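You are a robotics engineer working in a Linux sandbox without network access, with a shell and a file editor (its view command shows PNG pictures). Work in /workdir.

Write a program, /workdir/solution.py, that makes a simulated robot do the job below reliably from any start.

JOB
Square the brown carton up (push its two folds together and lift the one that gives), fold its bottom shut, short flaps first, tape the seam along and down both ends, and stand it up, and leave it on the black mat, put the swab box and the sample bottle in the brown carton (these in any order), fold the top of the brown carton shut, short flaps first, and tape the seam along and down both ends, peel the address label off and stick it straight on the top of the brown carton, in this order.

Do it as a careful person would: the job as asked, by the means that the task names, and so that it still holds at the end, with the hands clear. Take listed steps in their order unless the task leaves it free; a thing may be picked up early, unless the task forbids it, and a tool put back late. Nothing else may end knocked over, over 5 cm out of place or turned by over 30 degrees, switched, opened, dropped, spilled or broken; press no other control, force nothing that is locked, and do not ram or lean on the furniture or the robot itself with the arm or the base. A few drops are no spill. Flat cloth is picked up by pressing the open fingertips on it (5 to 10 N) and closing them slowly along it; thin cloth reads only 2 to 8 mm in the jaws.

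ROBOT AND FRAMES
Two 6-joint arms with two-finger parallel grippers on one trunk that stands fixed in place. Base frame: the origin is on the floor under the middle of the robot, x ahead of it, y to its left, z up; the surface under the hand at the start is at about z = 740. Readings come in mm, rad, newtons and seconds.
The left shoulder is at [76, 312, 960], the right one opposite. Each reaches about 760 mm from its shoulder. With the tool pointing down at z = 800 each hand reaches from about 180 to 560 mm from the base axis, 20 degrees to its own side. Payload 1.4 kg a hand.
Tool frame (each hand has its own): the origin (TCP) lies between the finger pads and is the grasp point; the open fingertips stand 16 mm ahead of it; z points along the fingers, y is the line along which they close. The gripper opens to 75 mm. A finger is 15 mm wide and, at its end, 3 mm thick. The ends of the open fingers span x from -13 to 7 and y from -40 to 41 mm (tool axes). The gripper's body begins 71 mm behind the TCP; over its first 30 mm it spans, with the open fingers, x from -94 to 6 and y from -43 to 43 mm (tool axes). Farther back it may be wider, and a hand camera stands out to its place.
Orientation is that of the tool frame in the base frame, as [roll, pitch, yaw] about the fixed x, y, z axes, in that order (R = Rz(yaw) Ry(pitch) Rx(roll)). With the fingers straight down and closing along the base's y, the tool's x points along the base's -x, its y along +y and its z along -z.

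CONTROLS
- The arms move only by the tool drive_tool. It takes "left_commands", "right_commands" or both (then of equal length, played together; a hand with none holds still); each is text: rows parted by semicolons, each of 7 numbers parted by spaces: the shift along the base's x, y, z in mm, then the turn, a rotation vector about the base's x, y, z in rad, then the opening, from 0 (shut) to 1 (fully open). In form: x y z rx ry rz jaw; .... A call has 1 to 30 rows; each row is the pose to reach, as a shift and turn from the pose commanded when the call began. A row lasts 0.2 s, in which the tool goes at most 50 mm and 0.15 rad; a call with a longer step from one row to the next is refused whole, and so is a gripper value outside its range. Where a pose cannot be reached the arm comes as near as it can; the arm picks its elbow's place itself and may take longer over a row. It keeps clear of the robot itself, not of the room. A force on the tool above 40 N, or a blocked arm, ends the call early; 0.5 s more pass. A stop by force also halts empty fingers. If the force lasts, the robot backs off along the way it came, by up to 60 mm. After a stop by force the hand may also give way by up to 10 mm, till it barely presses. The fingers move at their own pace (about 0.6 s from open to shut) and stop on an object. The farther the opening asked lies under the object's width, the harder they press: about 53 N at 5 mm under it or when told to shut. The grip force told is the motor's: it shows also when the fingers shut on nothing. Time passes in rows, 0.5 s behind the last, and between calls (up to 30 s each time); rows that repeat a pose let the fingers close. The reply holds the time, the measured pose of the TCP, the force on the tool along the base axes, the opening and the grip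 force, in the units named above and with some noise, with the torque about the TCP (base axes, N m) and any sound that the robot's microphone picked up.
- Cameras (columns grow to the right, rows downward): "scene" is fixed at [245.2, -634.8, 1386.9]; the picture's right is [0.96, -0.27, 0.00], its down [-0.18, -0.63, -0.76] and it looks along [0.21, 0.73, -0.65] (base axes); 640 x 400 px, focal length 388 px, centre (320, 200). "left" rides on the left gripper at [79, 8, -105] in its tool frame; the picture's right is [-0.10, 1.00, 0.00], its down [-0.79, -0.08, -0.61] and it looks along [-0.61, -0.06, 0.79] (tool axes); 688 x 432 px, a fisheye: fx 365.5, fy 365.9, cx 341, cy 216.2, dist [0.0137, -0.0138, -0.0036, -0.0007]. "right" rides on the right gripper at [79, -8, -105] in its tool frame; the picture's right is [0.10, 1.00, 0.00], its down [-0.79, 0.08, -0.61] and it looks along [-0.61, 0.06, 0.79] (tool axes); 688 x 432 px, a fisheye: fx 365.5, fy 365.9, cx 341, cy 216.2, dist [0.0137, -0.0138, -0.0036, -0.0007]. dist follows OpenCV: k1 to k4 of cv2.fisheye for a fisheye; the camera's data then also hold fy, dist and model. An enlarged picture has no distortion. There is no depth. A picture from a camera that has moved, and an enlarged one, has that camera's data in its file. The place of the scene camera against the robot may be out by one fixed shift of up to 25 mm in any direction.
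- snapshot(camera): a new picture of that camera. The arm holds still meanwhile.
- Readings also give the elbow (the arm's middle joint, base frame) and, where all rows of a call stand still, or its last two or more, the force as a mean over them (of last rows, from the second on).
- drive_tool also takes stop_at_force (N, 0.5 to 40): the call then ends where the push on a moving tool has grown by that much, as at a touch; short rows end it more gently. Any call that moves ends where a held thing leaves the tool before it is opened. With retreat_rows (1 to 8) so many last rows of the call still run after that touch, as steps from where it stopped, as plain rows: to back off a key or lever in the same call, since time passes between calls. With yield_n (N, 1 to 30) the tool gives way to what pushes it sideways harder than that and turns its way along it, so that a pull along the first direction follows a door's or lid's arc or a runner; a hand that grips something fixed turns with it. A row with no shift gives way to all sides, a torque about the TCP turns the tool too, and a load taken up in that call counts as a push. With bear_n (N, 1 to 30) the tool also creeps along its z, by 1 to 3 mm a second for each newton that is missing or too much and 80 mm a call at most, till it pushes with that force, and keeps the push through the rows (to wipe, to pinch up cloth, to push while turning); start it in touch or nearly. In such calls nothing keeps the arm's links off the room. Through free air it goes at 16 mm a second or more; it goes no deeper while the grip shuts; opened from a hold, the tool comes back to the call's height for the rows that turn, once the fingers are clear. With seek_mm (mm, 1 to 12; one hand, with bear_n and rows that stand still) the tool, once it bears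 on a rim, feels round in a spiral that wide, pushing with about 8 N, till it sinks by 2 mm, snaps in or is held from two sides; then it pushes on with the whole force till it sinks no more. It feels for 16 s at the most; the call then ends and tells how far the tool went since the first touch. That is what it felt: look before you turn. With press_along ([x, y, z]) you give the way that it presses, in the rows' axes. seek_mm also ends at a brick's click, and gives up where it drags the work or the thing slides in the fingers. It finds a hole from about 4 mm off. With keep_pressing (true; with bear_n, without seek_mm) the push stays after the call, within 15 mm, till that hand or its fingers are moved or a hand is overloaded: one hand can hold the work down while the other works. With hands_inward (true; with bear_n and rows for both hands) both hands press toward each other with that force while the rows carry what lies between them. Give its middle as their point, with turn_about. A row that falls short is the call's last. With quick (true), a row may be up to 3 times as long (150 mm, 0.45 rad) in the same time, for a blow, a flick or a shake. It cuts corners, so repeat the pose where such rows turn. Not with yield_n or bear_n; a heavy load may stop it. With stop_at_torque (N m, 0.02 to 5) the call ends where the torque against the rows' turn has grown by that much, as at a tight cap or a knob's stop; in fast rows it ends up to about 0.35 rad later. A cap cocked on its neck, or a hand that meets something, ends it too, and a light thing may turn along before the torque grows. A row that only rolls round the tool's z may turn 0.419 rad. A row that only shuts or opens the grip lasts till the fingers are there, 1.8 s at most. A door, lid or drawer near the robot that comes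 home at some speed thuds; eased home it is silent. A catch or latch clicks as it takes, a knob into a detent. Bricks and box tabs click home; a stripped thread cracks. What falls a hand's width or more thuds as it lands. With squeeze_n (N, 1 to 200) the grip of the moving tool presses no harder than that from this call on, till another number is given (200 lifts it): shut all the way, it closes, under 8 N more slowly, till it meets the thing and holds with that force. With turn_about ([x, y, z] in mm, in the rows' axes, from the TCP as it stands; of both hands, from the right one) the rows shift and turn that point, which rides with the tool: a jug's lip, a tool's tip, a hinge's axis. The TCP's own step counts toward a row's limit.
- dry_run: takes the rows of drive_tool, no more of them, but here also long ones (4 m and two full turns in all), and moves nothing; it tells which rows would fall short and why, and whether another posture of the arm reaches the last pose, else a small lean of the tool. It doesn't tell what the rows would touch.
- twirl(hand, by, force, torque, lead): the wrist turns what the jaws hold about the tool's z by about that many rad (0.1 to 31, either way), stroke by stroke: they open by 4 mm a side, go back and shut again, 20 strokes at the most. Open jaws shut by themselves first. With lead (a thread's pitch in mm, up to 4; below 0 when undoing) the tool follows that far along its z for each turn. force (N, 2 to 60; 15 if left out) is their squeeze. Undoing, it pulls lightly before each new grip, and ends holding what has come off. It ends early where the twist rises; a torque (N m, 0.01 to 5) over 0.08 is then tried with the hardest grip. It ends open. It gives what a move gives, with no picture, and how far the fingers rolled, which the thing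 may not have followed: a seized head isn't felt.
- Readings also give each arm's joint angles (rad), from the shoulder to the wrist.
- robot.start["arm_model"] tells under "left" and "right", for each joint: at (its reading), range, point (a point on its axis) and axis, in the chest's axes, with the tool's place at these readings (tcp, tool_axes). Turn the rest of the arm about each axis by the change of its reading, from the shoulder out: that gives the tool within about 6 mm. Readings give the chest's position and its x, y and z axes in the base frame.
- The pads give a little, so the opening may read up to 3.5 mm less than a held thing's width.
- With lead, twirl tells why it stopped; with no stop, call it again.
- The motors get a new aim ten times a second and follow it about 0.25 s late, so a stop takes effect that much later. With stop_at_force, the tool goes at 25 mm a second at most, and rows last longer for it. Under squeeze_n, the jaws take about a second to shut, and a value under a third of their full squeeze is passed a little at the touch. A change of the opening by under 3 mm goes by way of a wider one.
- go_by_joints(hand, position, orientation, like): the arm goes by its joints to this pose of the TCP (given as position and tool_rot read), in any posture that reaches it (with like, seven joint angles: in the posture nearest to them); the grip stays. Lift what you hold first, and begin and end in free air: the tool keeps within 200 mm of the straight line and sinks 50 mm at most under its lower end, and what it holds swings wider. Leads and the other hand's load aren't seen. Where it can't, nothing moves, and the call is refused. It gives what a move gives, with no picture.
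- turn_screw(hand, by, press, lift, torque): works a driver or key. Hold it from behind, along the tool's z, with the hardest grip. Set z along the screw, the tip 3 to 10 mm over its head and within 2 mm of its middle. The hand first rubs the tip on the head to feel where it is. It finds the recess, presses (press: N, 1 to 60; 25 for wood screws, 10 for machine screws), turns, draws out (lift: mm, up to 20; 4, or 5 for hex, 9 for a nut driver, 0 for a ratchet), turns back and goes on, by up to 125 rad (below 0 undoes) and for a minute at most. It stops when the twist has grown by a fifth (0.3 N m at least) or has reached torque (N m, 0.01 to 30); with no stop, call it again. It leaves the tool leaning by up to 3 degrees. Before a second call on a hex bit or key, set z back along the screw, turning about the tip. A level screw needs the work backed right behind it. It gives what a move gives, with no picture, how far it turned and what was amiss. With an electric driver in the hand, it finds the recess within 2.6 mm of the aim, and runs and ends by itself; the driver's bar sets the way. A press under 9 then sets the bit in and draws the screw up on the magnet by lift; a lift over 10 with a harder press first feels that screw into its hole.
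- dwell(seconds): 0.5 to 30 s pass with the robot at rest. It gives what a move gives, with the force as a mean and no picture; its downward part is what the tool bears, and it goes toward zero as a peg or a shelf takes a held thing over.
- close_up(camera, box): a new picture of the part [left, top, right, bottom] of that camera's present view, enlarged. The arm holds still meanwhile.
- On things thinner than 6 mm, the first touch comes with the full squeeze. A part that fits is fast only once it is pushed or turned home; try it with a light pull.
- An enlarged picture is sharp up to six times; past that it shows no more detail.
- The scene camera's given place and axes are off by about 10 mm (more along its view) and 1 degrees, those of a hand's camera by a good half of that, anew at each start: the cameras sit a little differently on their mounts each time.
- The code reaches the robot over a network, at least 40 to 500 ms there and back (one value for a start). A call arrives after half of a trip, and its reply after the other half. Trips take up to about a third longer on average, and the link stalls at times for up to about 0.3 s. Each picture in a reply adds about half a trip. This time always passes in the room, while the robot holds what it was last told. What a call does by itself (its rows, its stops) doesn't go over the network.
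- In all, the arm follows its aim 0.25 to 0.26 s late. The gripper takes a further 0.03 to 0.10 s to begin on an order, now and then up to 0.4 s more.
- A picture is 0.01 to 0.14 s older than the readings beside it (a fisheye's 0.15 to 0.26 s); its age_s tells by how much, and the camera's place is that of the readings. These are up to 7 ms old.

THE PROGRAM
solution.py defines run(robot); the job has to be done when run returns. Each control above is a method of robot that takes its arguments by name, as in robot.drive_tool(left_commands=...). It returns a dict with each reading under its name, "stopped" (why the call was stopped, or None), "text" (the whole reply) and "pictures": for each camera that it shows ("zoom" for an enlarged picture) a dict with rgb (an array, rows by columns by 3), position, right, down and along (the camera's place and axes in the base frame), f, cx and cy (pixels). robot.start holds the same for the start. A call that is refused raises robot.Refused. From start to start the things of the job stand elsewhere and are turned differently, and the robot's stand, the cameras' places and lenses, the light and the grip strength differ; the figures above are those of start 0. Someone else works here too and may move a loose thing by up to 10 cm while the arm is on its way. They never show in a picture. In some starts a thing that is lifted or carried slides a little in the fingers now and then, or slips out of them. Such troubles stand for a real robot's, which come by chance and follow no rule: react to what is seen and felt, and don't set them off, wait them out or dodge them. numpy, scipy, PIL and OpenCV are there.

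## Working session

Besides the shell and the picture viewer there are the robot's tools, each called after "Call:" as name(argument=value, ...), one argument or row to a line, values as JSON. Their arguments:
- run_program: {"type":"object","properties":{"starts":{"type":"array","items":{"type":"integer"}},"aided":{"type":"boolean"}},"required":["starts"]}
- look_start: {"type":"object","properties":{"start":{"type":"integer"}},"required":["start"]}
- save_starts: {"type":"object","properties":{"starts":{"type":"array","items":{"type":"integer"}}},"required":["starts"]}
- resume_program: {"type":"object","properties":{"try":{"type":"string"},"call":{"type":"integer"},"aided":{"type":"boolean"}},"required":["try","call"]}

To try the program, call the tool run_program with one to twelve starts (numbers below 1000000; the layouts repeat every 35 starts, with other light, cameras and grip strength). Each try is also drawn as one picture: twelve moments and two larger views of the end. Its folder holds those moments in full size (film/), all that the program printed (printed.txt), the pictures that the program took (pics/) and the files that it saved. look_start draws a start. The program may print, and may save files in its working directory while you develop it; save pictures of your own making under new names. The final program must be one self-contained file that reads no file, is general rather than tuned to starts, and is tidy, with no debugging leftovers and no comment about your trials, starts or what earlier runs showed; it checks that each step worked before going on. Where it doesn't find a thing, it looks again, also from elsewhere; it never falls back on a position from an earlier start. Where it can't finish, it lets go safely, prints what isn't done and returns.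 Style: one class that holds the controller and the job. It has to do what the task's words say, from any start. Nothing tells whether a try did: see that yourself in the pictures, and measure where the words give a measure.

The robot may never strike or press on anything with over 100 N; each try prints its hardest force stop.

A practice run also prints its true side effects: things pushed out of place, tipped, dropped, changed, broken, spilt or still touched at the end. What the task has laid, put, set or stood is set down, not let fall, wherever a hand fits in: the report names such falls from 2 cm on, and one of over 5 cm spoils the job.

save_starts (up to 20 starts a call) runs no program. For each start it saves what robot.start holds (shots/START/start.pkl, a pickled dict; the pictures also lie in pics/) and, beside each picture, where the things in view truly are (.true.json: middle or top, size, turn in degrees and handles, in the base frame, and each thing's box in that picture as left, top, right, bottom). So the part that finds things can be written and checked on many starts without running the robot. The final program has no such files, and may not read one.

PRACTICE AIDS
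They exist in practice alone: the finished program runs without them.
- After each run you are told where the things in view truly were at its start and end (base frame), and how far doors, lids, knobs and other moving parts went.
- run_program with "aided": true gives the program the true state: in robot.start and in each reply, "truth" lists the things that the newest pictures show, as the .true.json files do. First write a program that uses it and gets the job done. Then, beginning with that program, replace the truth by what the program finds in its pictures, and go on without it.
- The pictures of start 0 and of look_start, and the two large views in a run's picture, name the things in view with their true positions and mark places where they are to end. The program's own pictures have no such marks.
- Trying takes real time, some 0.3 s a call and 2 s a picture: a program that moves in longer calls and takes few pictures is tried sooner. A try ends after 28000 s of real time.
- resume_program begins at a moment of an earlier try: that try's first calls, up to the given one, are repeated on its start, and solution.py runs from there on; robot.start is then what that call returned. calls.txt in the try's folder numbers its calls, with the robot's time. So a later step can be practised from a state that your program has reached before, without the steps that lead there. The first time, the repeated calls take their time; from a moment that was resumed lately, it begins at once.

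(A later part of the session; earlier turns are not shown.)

Call:
run_program(
  starts=[3,6,9,10,12,14,16],
  aided=true,
)

```text
start 3: the program ran to its end; ended at 1084 s after 525 calls; force stops 1, the hardest at 40 N; side effects: none; picture: runs/092_start3/film.png
truly, at the start (base frame, mm): brown carton middle [380.0, 70.0, 744.0], turned -90.0 degrees; black mat top [385.0, 0.0, 742.0], turned -90.0 degrees; swab box middle [307.0, 259.0, 760.0], turned 50.0 degrees; brown carton inside top [335.0, 70.0, 815.0], turned -90.0 degrees; sample bottle middle [425.0, 329.0, 777.0], turned 29.0 degrees; address label middle [540.0, 275.0, 815.0], turned -90.0 degrees; brown carton back bottom flap middle [294.0, -70.0, 753.0], turned to 0.0 degrees (shut 90.0, open 0.0); brown carton front bottom flap middle [294.0, 70.0, 744.0], turned to 0.0 degrees (shut 90.0, open 0.0); brown carton right bottom flap middle [298.0, -100.0, 746.0], turned to -0.0 degrees (shut 90.0, open 0.0); brown carton left bottom flap middle [298.0, 100.0, 750.0], turned to 0.0 degrees (shut 90.0, open 0.0); brown carton back wall middle [380.0, -70.0, 753.0], turned to 178.0 degrees (shut 90.0, open 0.0); brown carton right wall middle [380.0, -100.0, 746.0], turned to 2.0 degrees (shut 90.0, open 0.0); brown carton left wall middle [380.0, 100.0, 750.0], turned to 2.0 degrees (shut 90.0, open 0.0); brown carton back top flap middle [466.0, -70.0, 753.0], turned to 0.0 degrees (shut 90.0, open 0.0); brown carton left top flap middle [462.0, 100.0, 750.0], turned to 0.0 degrees (shut 90.0, open 0.0); brown carton right top flap middle [462.0, -100.0, 746.0], turned to -0.0 degrees (shut 90.0, open 0.0)
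truly, at the end (base frame, mm): brown carton middle [506.0, -60.0, 794.0], turned -86.0 degrees; black mat top [385.0, 0.0, 742.0], turned -90.0 degrees; address label middle [430.0, -70.0, 847.0], turned -176.0 degrees; green tea towel middle [358.0, -476.0, 757.0]; red tape gun middle [412.0, -298.0, 769.0], turned 10.0 degrees; brown carton right top flap middle [439.0, -132.0, 840.0], turned to 91.3 degrees (shut 90.0, open 0.0); brown carton right wall middle [442.0, -167.0, 794.0], turned to 89.8 degrees (shut 90.0, open 0.0); brown carton back top flap middle [398.0, -69.0, 845.0], turned to 90.4 degrees (shut 90.0, open 0.0); brown carton back wall middle [362.0, -72.0, 794.0], turned to 90.2 degrees (shut 90.0, open 0.0); brown carton front top flap middle [470.0, -63.0, 845.0], turned to 90.3 degrees (shut 90.0, open 0.0); brown carton left wall middle [426.0, 36.0, 794.0], turned to 89.7 degrees (shut 90.0, open 0.0); label feeder middle [566.0, 275.0, 777.0], turned -90.0 degrees; red cloth middle [327.0, -662.0, 757.0]; brown carton left top flap middle [429.0, 0.0, 841.0], turned to 90.1 degrees (shut 90.0, open 0.0)
truly, parts that move: brown carton back bottom flap turns from 90 (shut) to 0 (open) degrees: 0 at the start, 0 to 90.5 on the way, 90 at the end; brown carton front bottom flap turns from 90 (shut) to 0 (open) degrees: 0 at the start, 0 to 90.5 on the way, 90 at the end; brown carton right bottom flap turns from 90 (shut) to 0 (open) degrees: -0 at the start, -0 to 152.9 on the way, 89.7 at the end; brown carton left bottom flap turns from 90 (shut) to 0 (open) degrees: 0 at the start, 0 to 154 on the way, 89.7 at the end; brown carton back wall turns from 90 (shut) to 0 (open) degrees: 178 at the start, 45 to 178 on the way, 90.2 at the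 end; brown carton right wall turns from 90 (shut) to 0 (open) degrees: 2 at the start, 2 to 135 on the way, 89.8 at the end; brown carton left wall turns from 90 (shut) to 0 (open) degrees: 2 at the start, 2 to 135 on the way, 89.7 at the end; brown carton back top flap turns from 90 (shut) to 0 (open) degrees: 0 at the start, -0.2 to 90.5 on the way, 90.4 at the end

start 6: the program ran to its end; ended at 967 s after 452 calls; force stops 0; side effects: none; picture: runs/092_start6/film.png
truly, at the start (base frame, mm): brown carton middle [321.0, 80.0, 744.0], turned -84.0 degrees; black mat top [335.0, 0.0, 742.0], turned -90.0 degrees; swab box middle [353.0, 259.0, 760.0], turned -20.0 degrees; brown carton inside top [277.0, 75.0, 815.0], turned -84.0 degrees; sample bottle middle [221.0, 312.0, 777.0], turned -179.0 degrees; address label middle [526.0, 285.0, 815.0], turned -92.0 degrees; brown carton back bottom flap middle [249.0, -68.0, 753.0], turned to 0.0 degrees (shut 90.0, open 0.0); brown carton back wall middle [335.0, -59.0, 753.0], turned to 178.0 degrees (shut 90.0, open 0.0); brown carton right bottom flap middle [256.0, -98.0, 746.0], turned to -0.0 degrees (shut 90.0, open 0.0); brown carton front bottom flap middle [235.0, 71.0, 744.0], turned to 0.0 degrees (shut 90.0, open 0.0); brown carton left bottom flap middle [236.0, 101.0, 750.0], turned to 0.0 degrees (shut 90.0, open 0.0); brown carton right wall middle [339.0, -90.0, 746.0], turned to 2.0 degrees (shut 90.0, open 0.0); brown carton left wall middle [318.0, 110.0, 750.0], turned to 2.0 degrees (shut 90.0, open 0.0); brown carton back top flap middle [421.0, -50.0, 753.0], turned to 0.0 degrees (shut 90.0, open 0.0); brown carton right top flap middle [420.0, -81.0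, 746.0], turned to -0.0 degrees (shut 90.0, open 0.0); brown carton front top flap middle [407.0, 89.0, 744.0], turned to 0.0 degrees (shut 90.0, open 0.0)
truly, at the end (base frame, mm): brown carton middle [472.0, -76.0, 794.0], turned -93.0 degrees; black mat top [335.0, 0.0, 742.0], turned -90.0 degrees; swab box middle [428.0, -66.0, 769.0], turned -94.0 degrees; brown carton inside top [400.0, -71.0, 750.0], turned -93.0 degrees; sample bottle middle [221.0, 312.0, 777.0], turned -179.0 degrees; address label middle [526.0, 285.0, 815.0], turned -92.0 degrees; brown carton right top flap middle [394.0, -176.0, 877.0], turned to 0.1 degrees (shut 90.0, open 0.0); green tea towel middle [308.0, -476.0, 757.0]; brown carton back top flap middle [329.0, -74.0, 881.0], turned to 1.2 degrees (shut 90.0, open 0.0); brown carton right wall middle [394.0, -176.0, 794.0], turned to 87.2 degrees (shut 90.0, open 0.0); red tape gun middle [409.0, -288.0, 769.0], turned 15.0 degrees; brown carton back wall middle [328.0, -74.0, 794.0], turned to 92.8 degrees (shut 90.0, open 0.0); brown carton right bottom flap middle [395.0, -141.0, 748.0], turned to 89.9 degrees (shut 90.0, open 0.0); brown carton front top flap middle [473.0, -76.0, 881.0], turned to -0.9 degrees (shut 90.0, open 0.0); brown carton left top flap middle [406.0, 28.0, 877.0], turned to -1.1 degrees (shut 90.0, open 0.0); brown carton back bottom flap middle [364.0, -76.0, 744.0], turned to 90.1 degrees (shut 90.0, open 0.0)
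truly, parts that move: brown carton back bottom flap turns from 90 (shut) to 0 (open) degrees: 0 at the start, 0 to 90.4 on the way, 90.1 at the end; brown carton back wall turns from 90 (shut) to 0 (open) degrees: 178 at the start, 45 to 178 on the way, 92.8 at the end; brown carton right bottom flap turns from 90 (shut) to 0 (open) degrees: -0 at the start, -0 to 149.3 on the way, 89.9 at the end; brown carton front bottom flap turns from 90 (shut) to 0 (open) degrees: 0 at the start, 0 to 90.4 on the way, 90.3 at the end; brown carton left bottom flap turns from 90 (shut) to 0 (open) degrees: 0 at the start, 0 to 149.7 on the way, 89.9 at the end; brown carton right wall turns from 90 (shut) to 0 (open) degrees: 2 at the start, 2 to 135 on the way, 87.2 at the end; brown carton left wall turns from 90 (shut) to 0 (open) degrees: 2 at the start, 2 to 135 on the way, 87.2 at the end; brown carton back top flap turns from 90 (shut) to 0 (open) degrees: 0 at the start, 0 to 7.4 on the way, 1.2 at the end

start 9: the program ran to its end; ended at 979 s after 503 calls; force stops 0; side effects: none; picture: runs/092_start9/film.png
truly, at the start (base frame, mm): brown carton middle [437.0, -39.0, 744.0], turned -91.0 degrees; black mat top [435.0, -50.0, 742.0], turned -90.0 degrees; swab box middle [478.0, 220.0, 760.0], turned -127.0 degrees; brown carton inside top [392.0, -38.0, 815.0], turned -91.0 degrees; sample bottle middle [366.0, 220.0, 777.0], turned 110.0 degrees; address label middle [590.0, 225.0, 815.0], turned -90.0 degrees; brown carton front bottom flap middle [351.0, -37.0, 744.0], turned to 0.0 degrees (shut 90.0, open 0.0); brown carton left bottom flap middle [355.0, -7.0, 750.0], turned to 0.0 degrees (shut 90.0, open 0.0); brown carton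 back bottom flap middle [348.0, -177.0, 753.0], turned to 0.0 degrees (shut 90.0, open 0.0); brown carton left wall middle [438.0, -9.0, 750.0], turned to 2.0 degrees (shut 90.0, open 0.0); brown carton back wall middle [435.0, -179.0, 753.0], turned to 178.0 degrees (shut 90.0, open 0.0); brown carton right wall middle [434.0, -209.0, 746.0], turned to 2.0 degrees (shut 90.0, open 0.0); brown carton left top flap middle [520.0, -10.0, 750.0], turned to 0.0 degrees (shut 90.0, open 0.0); brown carton front top flap middle [523.0, -40.0, 744.0], turned to 0.0 degrees (shut 90.0, open 0.0); brown carton back top flap middle [521.0, -180.0, 753.0], turned to 0.0 degrees (shut 90.0, open 0.0); red tape gun middle [464.0, -348.0, 769.0], turned 11.0 degrees
truly, at the end (base frame, mm): brown carton middle [525.0, -38.0, 794.0], turned -84.0 degrees; address label middle [453.0, -52.0, 847.0], turned -174.0 degrees; red tape gun middle [461.0, -349.0, 769.0], turned 12.0 degrees; brown carton right top flap middle [459.0, -114.0, 841.0], turned to 90.0 degrees (shut 90.0, open 0.0); green tea towel middle [408.0, -526.0, 757.0]; brown carton right wall middle [464.0, -149.0, 794.0], turned to 87.3 degrees (shut 90.0, open 0.0); brown carton back top flap middle [418.0, -55.0, 845.0], turned to 90.3 degrees (shut 90.0, open 0.0); brown carton back wall middle [383.0, -58.0, 794.0], turned to 92.7 degrees (shut 90.0, open 0.0); brown carton left wall middle [444.0, 53.0, 794.0], turned to 87.3 degrees (shut 90.0, open 0.0); brown carton left top flap middle [449.0, 18.0, 841.0], turned to 90.0 degrees (shut 90.0, open 0.0); brown carton front top flap middle [490.0, -41.0, 845.0], turned to 90.3 degrees (shut 90.0, open 0.0)
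truly, parts that move: brown carton front bottom flap turns from 90 (shut) to 0 (open) degrees: 0 at the start, 0 to 90.4 on the way, 90 at the end; brown carton left bottom flap turns from 90 (shut) to 0 (open) degrees: 0 at the start, 0 to 149.8 on the way, 89.7 at the end; brown carton back bottom flap turns from 90 (shut) to 0 (open) degrees: 0 at the start, 0 to 90.4 on the way, 90 at the end; brown carton left wall turns from 90 (shut) to 0 (open) degrees: 2 at the start, 2 to 135 on the way, 87.3 at the end; brown carton back wall turns from 90 (shut) to 0 (open) degrees: 178 at the start, 45 to 178 on the way, 92.7 at the end; brown carton right wall turns from 90 (shut) to 0 (open) degrees: 2 at the start, 2 to 135 on the way, 87.3 at the end; brown carton left top flap turns from 90 (shut) to 0 (open) degrees: 0 at the start, -1.2 to 136.4 on the way, 90 at the end; brown carton front top flap turns from 90 (shut) to 0 (open) degrees: 0 at the start, -2.6 to 90.3 on the way, 90.3 at the end

start 10: the program ran to its end; ended at 478 s after 245 calls; force stops 0; side effects: none; picture: runs/092_start10/film.png
truly, at the start (base frame, mm): brown carton middle [456.0, 59.0, 744.0], turned -69.0 degrees; black mat top [485.0, 0.0, 742.0], turned -90.0 degrees; swab box middle [549.0, 243.0, 760.0], turned 3.0 degrees; brown carton inside top [414.0, 43.0, 815.0], turned -69.0 degrees; sample bottle middle [382.0, 289.0, 777.0], turned 124.0 degrees; address label middle [653.0, 289.0, 815.0], turned -90.0 degrees; brown carton front bottom flap middle [375.0, 28.0, 744.0], turned to 0.0 degrees (shut 90.0, open 0.0); brown carton left bottom flap middle [368.0, 58.0, 750.0], turned to 0.0 degrees (shut 90.0, open 0.0); brown carton back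 bottom flap middle [425.0, -102.0, 753.0], turned to 0.0 degrees (shut 90.0, open 0.0); brown carton left wall middle [445.0, 87.0, 750.0], turned to 2.0 degrees (shut 90.0, open 0.0); brown carton back wall middle [506.0, -71.0, 753.0], turned to 178.0 degrees (shut 90.0, open 0.0); brown carton left top flap middle [522.0, 117.0, 750.0], turned to 0.0 degrees (shut 90.0, open 0.0); brown carton front top flap middle [536.0, 90.0, 744.0], turned to 0.0 degrees (shut 90.0, open 0.0); brown carton back top flap middle [587.0, -40.0, 753.0], turned to 0.0 degrees (shut 90.0, open 0.0); red tape gun middle [533.0, -293.0, 769.0], turned 12.0 degrees
truly, at the end (base frame, mm): brown carton middle [390.0, -55.0, 863.0], turned -81.0 degrees; swab box middle [486.0, 309.0, 760.0], turned -55.0 degrees; brown carton inside top [461.0, -44.0, 908.0], turned -81.0 degrees; sample bottle middle [382.0, 289.0, 777.0], turned 124.0 degrees; address label middle [653.0, 289.0, 815.0], turned -90.0 degrees; brown carton right wall middle [477.0, -148.0, 863.0], turned to 87.2 degrees (shut 90.0, open 0.0); brown carton right bottom flap middle [473.0, -112.0, 910.0], turned to 89.9 degrees (shut 90.0, open 0.0); brown carton front bottom flap middle [418.0, -51.0, 936.0], turned to 52.6 degrees (shut 90.0, open 0.0); green tea towel middle [458.0, -476.0, 757.0]; brown carton right top flap middle [477.0, -148.0, 781.0], turned to 0.0 degrees (shut 90.0, open 0.0); brown carton left wall middle [445.0, 53.0, 863.0], turned to 87.2 degrees (shut 90.0, open 0.0); brown carton front top flap middle [390.0, -55.0, 777.0], turned to -0.3 degrees (shut 90.0, open 0.0); brown carton left bottom flap middle [449.0, 18.0, 910.0], turned to 90.7 degrees (shut 90.0, open 0.0); red tape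 gun middle [532.0, -295.0, 769.0], turned 13.0 degrees; brown carton back bottom flap middle [505.0, -44.0, 936.0], turned to 52.6 degrees (shut 90.0, open 0.0); brown carton left top flap middle [445.0, 53.0, 781.0], turned to 0.0 degrees (shut 90.0, open 0.0)
truly, parts that move: brown carton front bottom flap turns from 90 (shut) to 0 (open) degrees: 0 at the start, 0 to 90.3 on the way, 52.6 at the end; brown carton left bottom flap turns from 90 (shut) to 0 (open) degrees: 0 at the start, 0 to 151.3 on the way, 90.7 at the end; brown carton back bottom flap turns from 90 (shut) to 0 (open) degrees: 0 at the start, 0 to 90.3 on the way, 52.6 at the end; brown carton left wall turns from 90 (shut) to 0 (open) degrees: 2 at the start, 2 to 135 on the way, 87.2 at the end; brown carton back wall turns from 90 (shut) to 0 (open) degrees: 178 at the start, 45 to 178 on the way, 92.8 at the end; brown carton left top flap turns from 90 (shut) to 0 (open) degrees: 0 at the start, 0 to 0 on the way, 0 at the end; brown carton front top flap turns from 90 (shut) to 0 (open) degrees: 0 at the start, -1.1 to 1.2 on the way, -0.3 at the end; brown carton back top flap turns from 90 (shut) to 0 (open) degrees: 0 at the start, -0.1 to 2.4 on the way, 0.9 at the end

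start 12: the program ran to its end; ended at 950 s after 509 calls; force stops 5, the hardest at 48 N; side effects: none; picture: runs/092_start12/film.png
truly, at the start (base frame, mm): brown carton middle [498.0, -83.0, 744.0], turned -78.0 degrees; black mat top [485.0, -100.0, 742.0], turned -90.0 degrees; swab box middle [372.0, 77.0, 762.0], turned -97.0 degrees; brown carton inside top [454.0, -92.0, 815.0], turned -78.0 degrees; sample bottle middle [485.0, 178.0, 777.0], turned -139.0 degrees; address label middle [627.0, 179.0, 815.0], turned -101.0 degrees; brown carton front bottom flap middle [413.0, -101.0, 744.0], turned to 0.0 degrees (shut 90.0, open 0.0); brown carton left bottom flap middle [411.0, -71.0, 750.0], turned to 0.0 degrees (shut 90.0, open 0.0); brown carton back bottom flap middle [443.0, -238.0, 753.0], turned to 0.0 degrees (shut 90.0, open 0.0); brown carton right bottom flap middle [453.0, -266.0, 746.0], turned to -0.0 degrees (shut 90.0, open 0.0); brown carton left wall middle [491.0, -53.0, 750.0], turned to 2.0 degrees (shut 90.0, open 0.0); brown carton back wall middle [527.0, -219.0, 753.0], turned to 178.0 degrees (shut 90.0, open 0.0); brown carton right wall middle [534.0, -249.0, 746.0], turned to 2.0 degrees (shut 90.0, open 0.0); brown carton left top flap middle [572.0, -36.0, 750.0], turned to 0.0 degrees (shut 90.0, open 0.0); brown carton front top flap middle [582.0, -64.0, 744.0], turned to 0.0 degrees (shut 90.0, open 0.0); brown carton back top flap middle [612.0, -201.0, 753.0], turned to 0.0 degrees (shut 90.0, open 0.0)
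truly, at the end (base frame, mm): brown carton middle [524.0, -17.0, 887.0], turned -103.0 degrees; black mat top [485.0, -100.0, 742.0], turned -90.0 degrees; swab box middle [416.0, 204.0, 760.0], turned -106.0 degrees; brown carton inside top [567.0, -27.0, 816.0], turned -103.0 degrees; sample bottle middle [485.0, 178.0, 777.0], turned -139.0 degrees; address label middle [627.0, 179.0, 815.0], turned -101.0 degrees; brown carton right top flap middle [421.0, -100.0, 816.0], turned to -0.0 degrees (shut 90.0, open 0.0); brown carton left top flap middle [465.0, 98.0, 815.0], turned to 1.2 degrees (shut 90.0, open 0.0); brown carton right wall middle [501.0, -118.0, 816.0], turned to 88.6 degrees (shut 90.0, open 0.0); brown carton front top flap middle [439.0, 2.0, 888.0], turned to -0.2 degrees (shut 90.0, open 0.0); red tape gun middle [540.0, -401.0, 769.0], turned 11.0 degrees; green tea towel middle [458.0, -576.0, 757.0]; brown carton left wall middle [546.0, 81.0, 815.0], turned to 88.6 degrees (shut 90.0, open 0.0)
truly, parts that move: brown carton front bottom flap turns from 90 (shut) to 0 (open) degrees: 0 at the start, 0 to 90.4 on the way, 90.3 at the end; brown carton left bottom flap turns from 90 (shut) to 0 (open) degrees: 0 at the start, 0 to 150.4 on the way, 90 at the end; brown carton back bottom flap turns from 90 (shut) to 0 (open) degrees: 0 at the start, 0 to 90.4 on the way, 90 at the end; brown carton right bottom flap turns from 90 (shut) to 0 (open) degrees: -0 at the start, -0 to 151.2 on the way, 90 at the end; brown carton left wall turns from 90 (shut) to 0 (open) degrees: 2 at the start, 2 to 135 on the way, 88.6 at the end; brown carton back wall turns from 90 (shut) to 0 (open) degrees: 178 at the start, 45 to 178 on the way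, 91.4 at the end; brown carton right wall turns from 90 (shut) to 0 (open) degrees: 2 at the start, 2 to 135 on the way, 88.6 at the end; brown carton left top flap turns from 90 (shut) to 0 (open) degrees: 0 at the start, 0 to 3.5 on the way, 1.2 at the end

start 14: the program ran to its end; ended at 1306 s after 633 calls; force stops 1, the hardest at 40 N; side effects: none; picture: runs/092_start14/film.png
truly, at the start (base frame, mm): brown carton middle [407.0, -12.0, 744.0], turned -57.0 degrees; black mat top [385.0, -50.0, 742.0], turned -90.0 degrees; swab box middle [442.0, 217.0, 760.0], turned 22.0 degrees; brown carton inside top [370.0, -36.0, 815.0], turned -57.0 degrees; sample bottle middle [310.0, 214.0, 777.0], turned 122.0 degrees; address label middle [550.0, 229.0, 815.0], turned -90.0 degrees; brown carton left bottom flap middle [322.0, -32.0, 750.0], turned to 0.0 degrees (shut 90.0, open 0.0); brown carton front bottom flap middle [335.0, -59.0, 744.0], turned to 0.0 degrees (shut 90.0, open 0.0); brown carton left wall middle [391.0, 13.0, 750.0], turned to 2.0 degrees (shut 90.0, open 0.0); brown carton back bottom flap middle [412.0, -176.0, 753.0], turned to 0.0 degrees (shut 90.0, open 0.0); brown carton back wall middle [484.0, -129.0, 753.0], turned to 178.0 degrees (shut 90.0, open 0.0); brown carton left top flap middle [459.0, 59.0, 750.0], turned to 0.0 degrees (shut 90.0, open 0.0); brown carton front top flap middle [479.0, 36.0, 744.0], turned to 0.0 degrees (shut 90.0, open 0.0); brown carton back top flap middle [556.0, -81.0, 753.0], turned to 0.0 degrees (shut 90.0, open 0.0); label feeder middle [576.0, 229.0, 777.0], turned -90.0 degrees; red tape gun middle [428.0, -369.0, 769.0], turned 4.0 degrees
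truly, at the end (base frame, mm): brown carton middle [495.0, -13.0, 794.0], turned -88.0 degrees; address label middle [421.0, -19.0, 847.0], turned -179.0 degrees; red tape gun middle [424.0, -367.0, 769.0], turned 6.0 degrees; green tea towel middle [358.0, -526.0, 757.0]; brown carton right top flap middle [425.0, -83.0, 840.0], turned to 91.1 degrees (shut 90.0, open 0.0); brown carton right wall middle [427.0, -118.0, 794.0], turned to 89.0 degrees (shut 90.0, open 0.0); brown carton left wall middle [420.0, 85.0, 794.0], turned to 89.0 degrees (shut 90.0, open 0.0); brown carton left top flap middle [422.0, 50.0, 841.0], turned to 90.0 degrees (shut 90.0, open 0.0); brown carton back top flap middle [387.0, -19.0, 845.0], turned to 90.3 degrees (shut 90.0, open 0.0); brown carton back wall middle [352.0, -20.0, 794.0], turned to 91.0 degrees (shut 90.0, open 0.0); brown carton front top flap middle [460.0, -14.0, 845.0], turned to 90.3 degrees (shut 90.0, open 0.0); label feeder middle [576.0, 229.0, 777.0], turned -90.0 degrees
truly, parts that move: brown carton left bottom flap turns from 90 (shut) to 0 (open) degrees: 0 at the start, 0 to 152.7 on the way, 89.7 at the end; brown carton front bottom flap turns from 90 (shut) to 0 (open) degrees: 0 at the start, 0 to 90.4 on the way, 90 at the end; brown carton left wall turns from 90 (shut) to 0 (open) degrees: 2 at the start, 2 to 135 on the way, 89 at the end; brown carton back bottom flap turns from 90 (shut) to 0 (open) degrees: 0 at the start, 0 to 90.4 on the way, 90 at the end; brown carton back wall turns from 90 (shut) to 0 (open) degrees: 178 at the start, 45 to 178 on the way, 91 at the end; brown carton left top flap turns from 90 (shut) to 0 (open) degrees: 0 at the start, -0.8 to 136.4 on the way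, 90 at the end; brown carton front top flap turns from 90 (shut) to 0 (open) degrees: 0 at the start, -0.9 to 90.5 on the way, 90.3 at the end; brown carton back top flap turns from 90 (shut) to 0 (open) degrees: 0 at the start, -0.6 to 90.4 on the way, 90.3 at the end

start 16: the program ran to its end; ended at 168 s after 92 calls; force stops 0; side effects: none; picture: runs/092_start16/film.png
truly, at the start (base frame, mm): brown carton middle [540.0, -203.0, 744.0], turned -116.0 degrees; black mat top [535.0, -150.0, 742.0], turned -90.0 degrees; swab box middle [542.0, 165.0, 760.0], turned 166.0 degrees; brown carton inside top [500.0, -184.0, 815.0], turned -116.0 degrees; sample bottle middle [485.0, 79.0, 777.0], turned -141.0 degrees; address label middle [705.0, 113.0, 815.0], turned -101.0 degrees; brown carton back bottom flap middle [402.0, -292.0, 753.0], turned to 0.0 degrees (shut 90.0, open 0.0); brown carton front bottom flap middle [462.0, -166.0, 744.0], turned to 0.0 degrees (shut 90.0, open 0.0); brown carton left bottom flap middle [479.0, -141.0, 750.0], turned to 0.0 degrees (shut 90.0, open 0.0); brown carton right bottom flap middle [392.0, -321.0, 746.0], turned to -0.0 degrees (shut 90.0, open 0.0); brown carton back wall middle [480.0, -330.0, 753.0], turned to 178.0 degrees (shut 90.0, open 0.0); brown carton left wall middle [553.0, -176.0, 750.0], turned to 2.0 degrees (shut 90.0, open 0.0); brown carton back top flap middle [558.0, -367.0, 753.0], turned to 0.0 degrees (shut 90.0, open 0.0); brown carton left top flap middle [627.0, -212.0, 750.0], turned to 0.0 degrees (shut 90.0, open 0.0); brown carton front top flap middle [618.0, -240.0, 744.0], turned to 0.0 degrees (shut 90.0, open 0.0)
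truly, at the end (base frame, mm): brown carton middle [517.0, -155.0, 744.0], turned -103.0 degrees; black mat top [535.0, -150.0, 742.0], turned -90.0 degrees; swab box middle [542.0, 165.0, 760.0], turned 166.0 degrees; brown carton inside top [473.0, -145.0, 816.0], turned -103.0 degrees; sample bottle middle [485.0, 79.0, 777.0], turned -141.0 degrees; address label middle [705.0, 113.0, 815.0], turned -101.0 degrees; brown carton back bottom flap middle [400.0, -271.0, 753.0], turned to 0.1 degrees (shut 90.0, open 0.0); brown carton back wall middle [484.0, -291.0, 753.0], turned to 178.0 degrees (shut 90.0, open 0.0); brown carton front bottom flap middle [433.0, -135.0, 744.0], turned to -0.1 degrees (shut 90.0, open 0.0); brown carton left bottom flap middle [443.0, -106.0, 750.0], turned to 0.2 degrees (shut 90.0, open 0.0); brown carton back top flap middle [568.0, -311.0, 753.0], turned to 0.0 degrees (shut 90.0, open 0.0); brown carton left wall middle [524.0, -126.0, 750.0], turned to 2.0 degrees (shut 90.0, open 0.0)
truly, parts that move: brown carton back bottom flap turns from 90 (shut) to 0 (open) degrees: 0 at the start, 0 to 0.1 on the way, 0.1 at the end; brown carton front bottom flap turns from 90 (shut) to 0 (open) degrees: 0 at the start, -0.1 to 0.1 on the way, -0.1 at the end; brown carton left bottom flap turns from 90 (shut) to 0 (open) degrees: 0 at the start, 0 to 0.2 on the way, 0.2 at the end; brown carton right bottom flap turns from 90 (shut) to 0 (open) degrees: -0 at the start, -0.1 to -0 on the way, -0.1 at the end; brown carton back wall turns from 90 (shut) to 0 (open) degrees: 178 at the start, 178 to 178 on the way, 178 at the end; brown carton left wall turns from 90 (shut) to 0 (open) degrees: 2 at the start, 2 to 2 on the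 way, 2 at the end; brown carton back top flap turns from 90 (shut) to 0 (open) degrees: 0 at the start, 0 to 0 on the way, 0 at the end; brown carton left top flap turns from 90 (shut) to 0 (open) degrees: 0 at the start, 0 to 0 on the way, 0 at the end
```

```bash
cd /workdir; sort -n /tmp/mem.log | tail -1; G='TROUBLE|END|Not done|^   \[.*[^p]$|held gun|lower' W=150 N=12 ./logs | sed 's/C[=~].*//'
```

```text
1566
== 092_start3
   [73] the left forearm leant on something, up to 12 N (-2.8 32 125 11 -30 0.5) (35 19 101 42 4 39) (7 21 127 18 -38 -5) (36 19 100 42 5 39)
   [73] stopped in row 4 (left hand): the force on the tool passed its limit at 40 N (the readings are from after the stop); the commanded pose is now
TROUBLE drive<travel<peer<look<views_of<see_tube<square RuntimeError('a move was cut short: stopped in row 4 (left hand): the force on the tool passed
171 held gun (0.0 0.0 0.0) (-4 0.0 5) 
402 held gun (0.0 0.0 0.0) (-4 0.0 6) 
END calls 525 cpu 52 time 1083.6 troubles 1 MB 278
== 092_start6
   [398] left hand out of reach, approached as far as the arm can: row 2 (row 2: the arm would meet the robot's body; short by 19.0 mm and 0.14 rad) (
TROUBLE drive<travel<pick<stow RuntimeError('a move was cut short: out of reach')
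   [404] left hand out of reach, approached as far as the arm can: row 2 (row 2: the arm would meet the robot's body; short by 20.0 mm and 0.017 rad) 
TROUBLE drive<travel<pick<stow RuntimeError('a move was cut short: out of reach')
   [410] left hand out of reach, approached as far as the arm can: row 2 (row 2: the arm would meet the robot's body; short by 21.0 mm and 0.017 rad) 
TROUBLE drive<travel<pick<stow RuntimeError('a move was cut short: out of reach')
   [416] left hand out of reach, approached as far as the arm can: row 2 (row 2: the arm would meet the robot's body; short by 18.0 mm and 0.017 rad) 
TROUBLE drive<travel<pick<stow RuntimeError('a move was cut short: out of reach')
   [422] left hand out of reach, approached as far as the arm can: row 2 (row 2: the arm would meet the robot's body; short by 22.0 mm and 0.017 rad) 
TROUBLE drive<travel<pick<stow RuntimeError('a move was cut short: out of reach')
Not done: put the sample bottle in; slide the carton back; fold the short top flaps; fold and tape the long top flaps; leave the carton on the mat; st
END calls 452 cpu 53 time 967.3 troubles 7 MB 277
== 092_start9
167 held gun (0.0 0.0 0.0) (-4 0.0 2.7) 
388 held gun (0.0 0.0 0.0) (-3 0.0 5) 
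END calls 503 cpu 55 time 978.8 troubles 0 MB 273
== 092_start10
TROUBLE move<_dmove<reach<pick<take_gun<tape<close RuntimeError('the right hand cannot reach [ 389. -334.  802.]')
TROUBLE travel<pick<take_gun<tape<close RuntimeError('the right hand cannot reach its next pose')
TROUBLE travel<pick<take_gun<tape<close RuntimeError('the right hand cannot reach its next pose')
TROUBLE travel<pick<take_gun<tape<close RuntimeError('the right hand cannot reach its next pose')
TROUBLE travel<pick<take_gun<tape<close RuntimeError('the right hand cannot reach its next pose')
Not done: fold and tape the long bottom flaps; stand the carton up; put the swab box in; put the sample bottle in; slide the carton back; fold the sho
END calls 245 cpu 32 time 477.7 troubles 5 MB 279
== 092_start12
   [334] stopped in row 2 (left hand): the force on the tool passed its limit at 46 N (the readings are from after the stop); the commanded pose is no
TROUBLE drive<move<_dmove<reach<stow RuntimeError('a move was cut short: stopped in row 2 (left hand): the force on the tool passed its limit at 46 N 
   [367] stopped in row 2 (left hand): the force on the tool passed its limit at 44 N (the readings are from after the stop); the commanded pose is no
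TROUBLE drive<move<_dmove<reach<stow RuntimeError('a move was cut short: stopped in row 2 (left hand): the force on the tool passed its limit at 44 N 
   [399] stopped in row 2 (left hand): the force on the tool passed its limit at 48 N (the readings are from after the stop); the commanded pose is no
TROUBLE drive<move<_dmove<reach<stow RuntimeError('a move was cut short: stopped in row 2 (left hand): the force on the tool passed its limit at 48 N 
   [432] stopped in row 2 (left hand): the force on the tool passed its limit at 45 N (the readings are from after the stop); the commanded pose is no
TROUBLE drive<move<_dmove<reach<stow RuntimeError('a move was cut short: stopped in row 2 (left hand): the force on the tool passed its limit at 45 N 
   [465] stopped in row 2 (left hand): the force on the tool passed its limit at 45 N (the readings are from after the stop); the commanded pose is no
TROUBLE drive<move<_dmove<reach<stow RuntimeError('a move was cut short: stopped in row 2 (left hand): the force on the tool passed its limit at 45 N 
Not done: put the swab box in; put the sample bottle in; slide the carton back; fold the short top flaps; fold and tape the long top flaps; leave the 
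END calls 509 cpu 53 time 949.9 troubles 5 MB 276
== 092_start14
   [124] stopped in row 8 (right hand): the force on the tool passed its limit at 40 N (the readings are from after the stop); the commanded pose is n
TROUBLE drive<move<_dmove<play<open_tube<square RuntimeError('a move was cut short: stopped in row 8 (right hand): the force on the tool passed its li
241 held gun (0.0 0.0 0.0) (-3 0.0 -1.5) 
469 held gun (0.0 0.0 0.0) (-6 0.0 -2.9) 
TROUBLE tape_up<tape<close RuntimeError('the tape does not follow the roller')
513 held gun (0.0 0.0 0.0) (-1.2 0.0 -2.6) 
END calls 633 cpu 64 time 1305.9 troubles 2 MB 279
== 092_start16
TROUBLE travel<bring<open_tube<square RuntimeError('the left hand cannot reach its next pose')
TROUBLE travel<bring<open_tube<square RuntimeError('the left hand cannot reach its next pose')
TROUBLE travel<bring<open_tube<square RuntimeError('the left hand cannot reach its next pose')
TROUBLE travel<bring<open_tube<square RuntimeError('the left hand cannot reach its next pose')
TROUBLE move<_dmove<play<open_tube<square RuntimeError('the left hand cannot reach [522. -46. 772.]')
Not done: square the carton up; lay the tape gun ready; stand the carton on end; fold the short bottom flaps; fold and tape the long bottom flaps; sta
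END calls 92 cpu 19 time 168.1 troubles 5 MB 281
```

```bash
cd /workdir; f(){ sed -E 's/[BFLR][BT][=~]-?[0-9]+ ?//g; s/[LR]W[=~][0-9]+ ?//' | cut -c1-${1:-150}; }; echo == 6; grep -B3 -m1 "out of reach" runs/092_start6/log.txt | f 330; grep -E "held gun|tape \(|TROUBLE" runs/092_start6/log.txt | head -5 | f 90; echo == 10; grep -B22 -m1 TROUBLE runs/092_start10/log.txt | grep -E "gun|plan \(\(|TROUBLE" | f 110;  grep -E "plan \(\(|put gun" runs/092_start10/log.txt | f 90; echo == 12; sed -n '/DONE 6/,/TROUBLE/p' runs/092_start12/log.txt | f 170; echo == 16; head -24 runs/092_start16/log.txt | f 150
```

```text
== 6
DONE 8 put the swab box in call 396 time 886.2
396 plan bottle False (6 10 0.0 0.0) 22
396 plan bottle False (6 10 0.0 0.0) 23
   [398] left hand out of reach, approached as far as the arm can: row 2 (row 2: the arm would meet the robot's body; short by 19.0 mm and 0.14 rad) (-1.5 -22 131 59 0.3 8) (-10 -22 118 74 0.4 0.1) (2.0 -25 135 59 -1.0 4) (-10 -22 118 74 0.4 0.1)
TROUBLE drive<travel<peer<look<views_of<see_tube<square RuntimeError('a move was cut short
236 held gun (0.0 0.0 0.0) (-4 0.0 6) C=[336 -67 863] y-91 t90 
TROUBLE tape_along<tape<close RuntimeError('the tape does not follow the roller')
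292 held gun (0.0 0.0 0.0) (-1.1 0.0 1.4) C=[335 -66 863] y-91 t90 
341 plan tape (204 44 0)
== 10
174 locate gun (406 -291 47) (6 1.2 -2.5) 0.8 1.0 C=[392 -52 863] y-81 t90 
176 locate gun (413 -285 46) (7 6 -1.1) 0.7 1.0 C=[392 -52 863] y-81 t90 
TROUBLE move<_dmove<reach<pick<take_gun<tape<close RuntimeError('the right hand cannot reach [ 389. -334.  802
90 plan ((400 -292 50) 12) ((590 -334 -60) 3)
102 put gun (400 -292 50) l(226 334 979) F(1 0 0) r(363 -361 819) F(3 0 -2) C=[416  22 744
240 put gun (539 -290 13) l(225 334 980) F(-1 0 0) r(463 -325 820) F(5 0 -2) C=[392 -51 86
== 12
DONE 6 fold and tape the long bottom flaps call 272 time 553.2
272 plan (493 -8 -5) 25
276 see (461 -97 5) 0 (534 471) (0.9 1.0) C=[ 390 -100  863] y-85 t90 
276 plan tape (206 44 44)
276 plan (487 -53 0.4) (25 10) 48
280 carry 5 l(409 9 846) F(-3 9 -1) r(427 -196 844) F(0 -8 0) C=[390 -95 863] y-86 t90 
281 carry 8 l(478 51 907) F(-2 6 0) r(479 -156 907) F(-2 -6 -1) C=[502 -51 923] y-91 t162 
282 carry 9 l(479 51 865) F(0 7 3) r(478 -156 865) F(0 -6 1) C=[504 -51 896] y-91 t161 
283 carry None l(478 78 907) F(0 0 0) r(479 -183 906) F(0 1 -1) C=[504 -51 896] y-91 t161 
287 see (443 -58 2.9) 0 (872 862) (0.9 0.9) C=[504 -51 896] y-91 t161 
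287 plan tape (0 0 0)
287 plan (493 -8 -5) (26 40) 18
291 carry 5 l(443 53 818) F(1 7 0) r(452 -154 817) F(-1 -7 -2) C=[506 -49 896] y-93 t162 
292 carry 8 l(505 94 818) F(-2 7 1) r(488 -111 818) F(0 -6 1) C=[553 -15 896] y-100 t163 
293 carry 9 l(505 94 816) F(-1 6 0) r(488 -111 816) F(0 -7 1) C=[552 -15 896] y-100 t164 
294 carry None l(508 121 861) F(0 0 -1) r(488 -138 863) F(0 1 -2) C=[521 -12 887] y-102 t180 
298 see (474 -9 -9) 0 (771) (0.9 0.9) C=[521 -12 887] y-102 t180 
DONE 7 stand the carton up call 298 time 609.6
298 plan box False (0.0 0.0 0.0 12) -11
299 plan box True (0.0 0.0 12 38) 5
301 locate box (370 89 85) (-1.8 9 2.7) 0.9 0.7 C=[521 -12 887] y-102 t180 
303 locate box (370 89 85) (0.1 0.0 0.1) 0.9 0.7 C=[521 -12 887] y-102 t180 
308 grip box 49 5 l(377 126 759) F(-1 1 2) r(236 -334 981) F(1 0 1) C=[521 -12 887] y-102 t180 
309 plan (399 216 76) 25
321 put box (399 216 76) l(396 255 827) F(1 0 -1) r(236 -334 981) F(0 0 0) C=[521 -12 887] y-102 t180 
321 plan box False (0.0 0.0 0.0 12) 16
323 locate box (400 213 75) (0.9 -2.6 -0.5) 0.9 0.9 C=[521 -12 887] y-102 t180 
325 locate box (399 212 75) (-0.2 -1.1 0.1) 0.9 1.0 C=[521 -12 887] y-102 t180 
328 grip box 44 16 l(402 222 760) F(-1 0 0) r(236 -334 981) F(0 0 0) C=[521 -12 887] y-102 t180 
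329 plan (11 23) 25
332 stow l(486 -10 965) F(-2 2 -2) r(236 -334 981) F(0 0 0) C=[521 -12 887] y-102 t180 L (624 189 815) y-101 t0 (814 816)
   [334] stopped in row 2 (left hand): the force on the tool passed its limit at 46 N (the readings are from after the stop); the commanded pose is now the measured one (
TROUBLE drive<move<_dmove<reach<stow RuntimeError('a move was cut short: stopped in row 2 (left hand): the force on the tool passed its limit at 46 N (the readings are fr
== 16
DONE 0 survey the table call 24 time 39.2
mat(4 16 1.3) flat(2.7 0.0 1.2) apex (5 2.3 -4 4) (-6 9 -2.5 8) gun(4 4 0.9) box(6 6 -1.1) bottle(5 6 0.0) label(7 5 1.1)
24 plan box False (0.0 7 0.0 12) 12
24 plan bottle False (-26 10 0.0 0.0) 48
DONE 1 bring the contents near call 24 time 39.2
28 lying_tube (547 -189 -24) 1.1 C~[ 546 -187  744] y-116 t0 
28 site (499 -153 0.4 -7 6 29 25) 20 (547 -189 -24) -100
28 drag (519 -253 -24) (506 -211 -18) 28 25
37 lying_tube (528 -146 -14) 1.7 C=[ 526 -147  744] y-104 t0 
37 site (499 -159 -3 -23 7 29 27) 20 (528 -146 -14) 11
TROUBLE travel<bring<open_tube<square RuntimeError('the left hand cannot reach its next pose')
45 lying_tube (531 -145 -13) 0.6 C=[ 526 -147  744] y-104 t0 
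45 site (510 -155 -0.7 -6 11 28 27) 20 (531 -145 -13) 11
TROUBLE travel<bring<open_tube<square RuntimeError('the left hand cannot reach its next pose')
53 lying_tube (529 -145 -13) 1.0 C=[ 527 -147  744] y-104 t0 
53 site (480 -175 -6 -12 4 25 26) 30 (529 -145 -13) 11
TROUBLE travel<bring<open_tube<square RuntimeError('the left hand cannot reach its next pose')
62 lying_tube (527 -151 -12) 0.0 C=[ 527 -148  744] y-104 t0 
62 site (496 -162 -6 -14 2.3 33 25) 21 (527 -151 -12) 14
TROUBLE travel<bring<open_tube<square RuntimeError('the left hand cannot reach its next pose')
71 lying_tube (529 -151 -11) 0.0 C=[ 527 -147  744] y-104 t0 
71 site (490 -153 2.9 -1.7 4 30 24) 20 (529 -151 -11) 14
78 floor -28 11 (31 28) (0.0 2.0) (7439 7490) l(524 -28 743) F(-5 2 6) r(449 -402 742) F(0 1 6) C=[ 527 -147  744] y-104 t0 
79 near 12 l(525 -33 745) F(7 1 6) r(450 -397 748) F(0 0 -1) C=[ 527 -147  744] y-104 t0 
```

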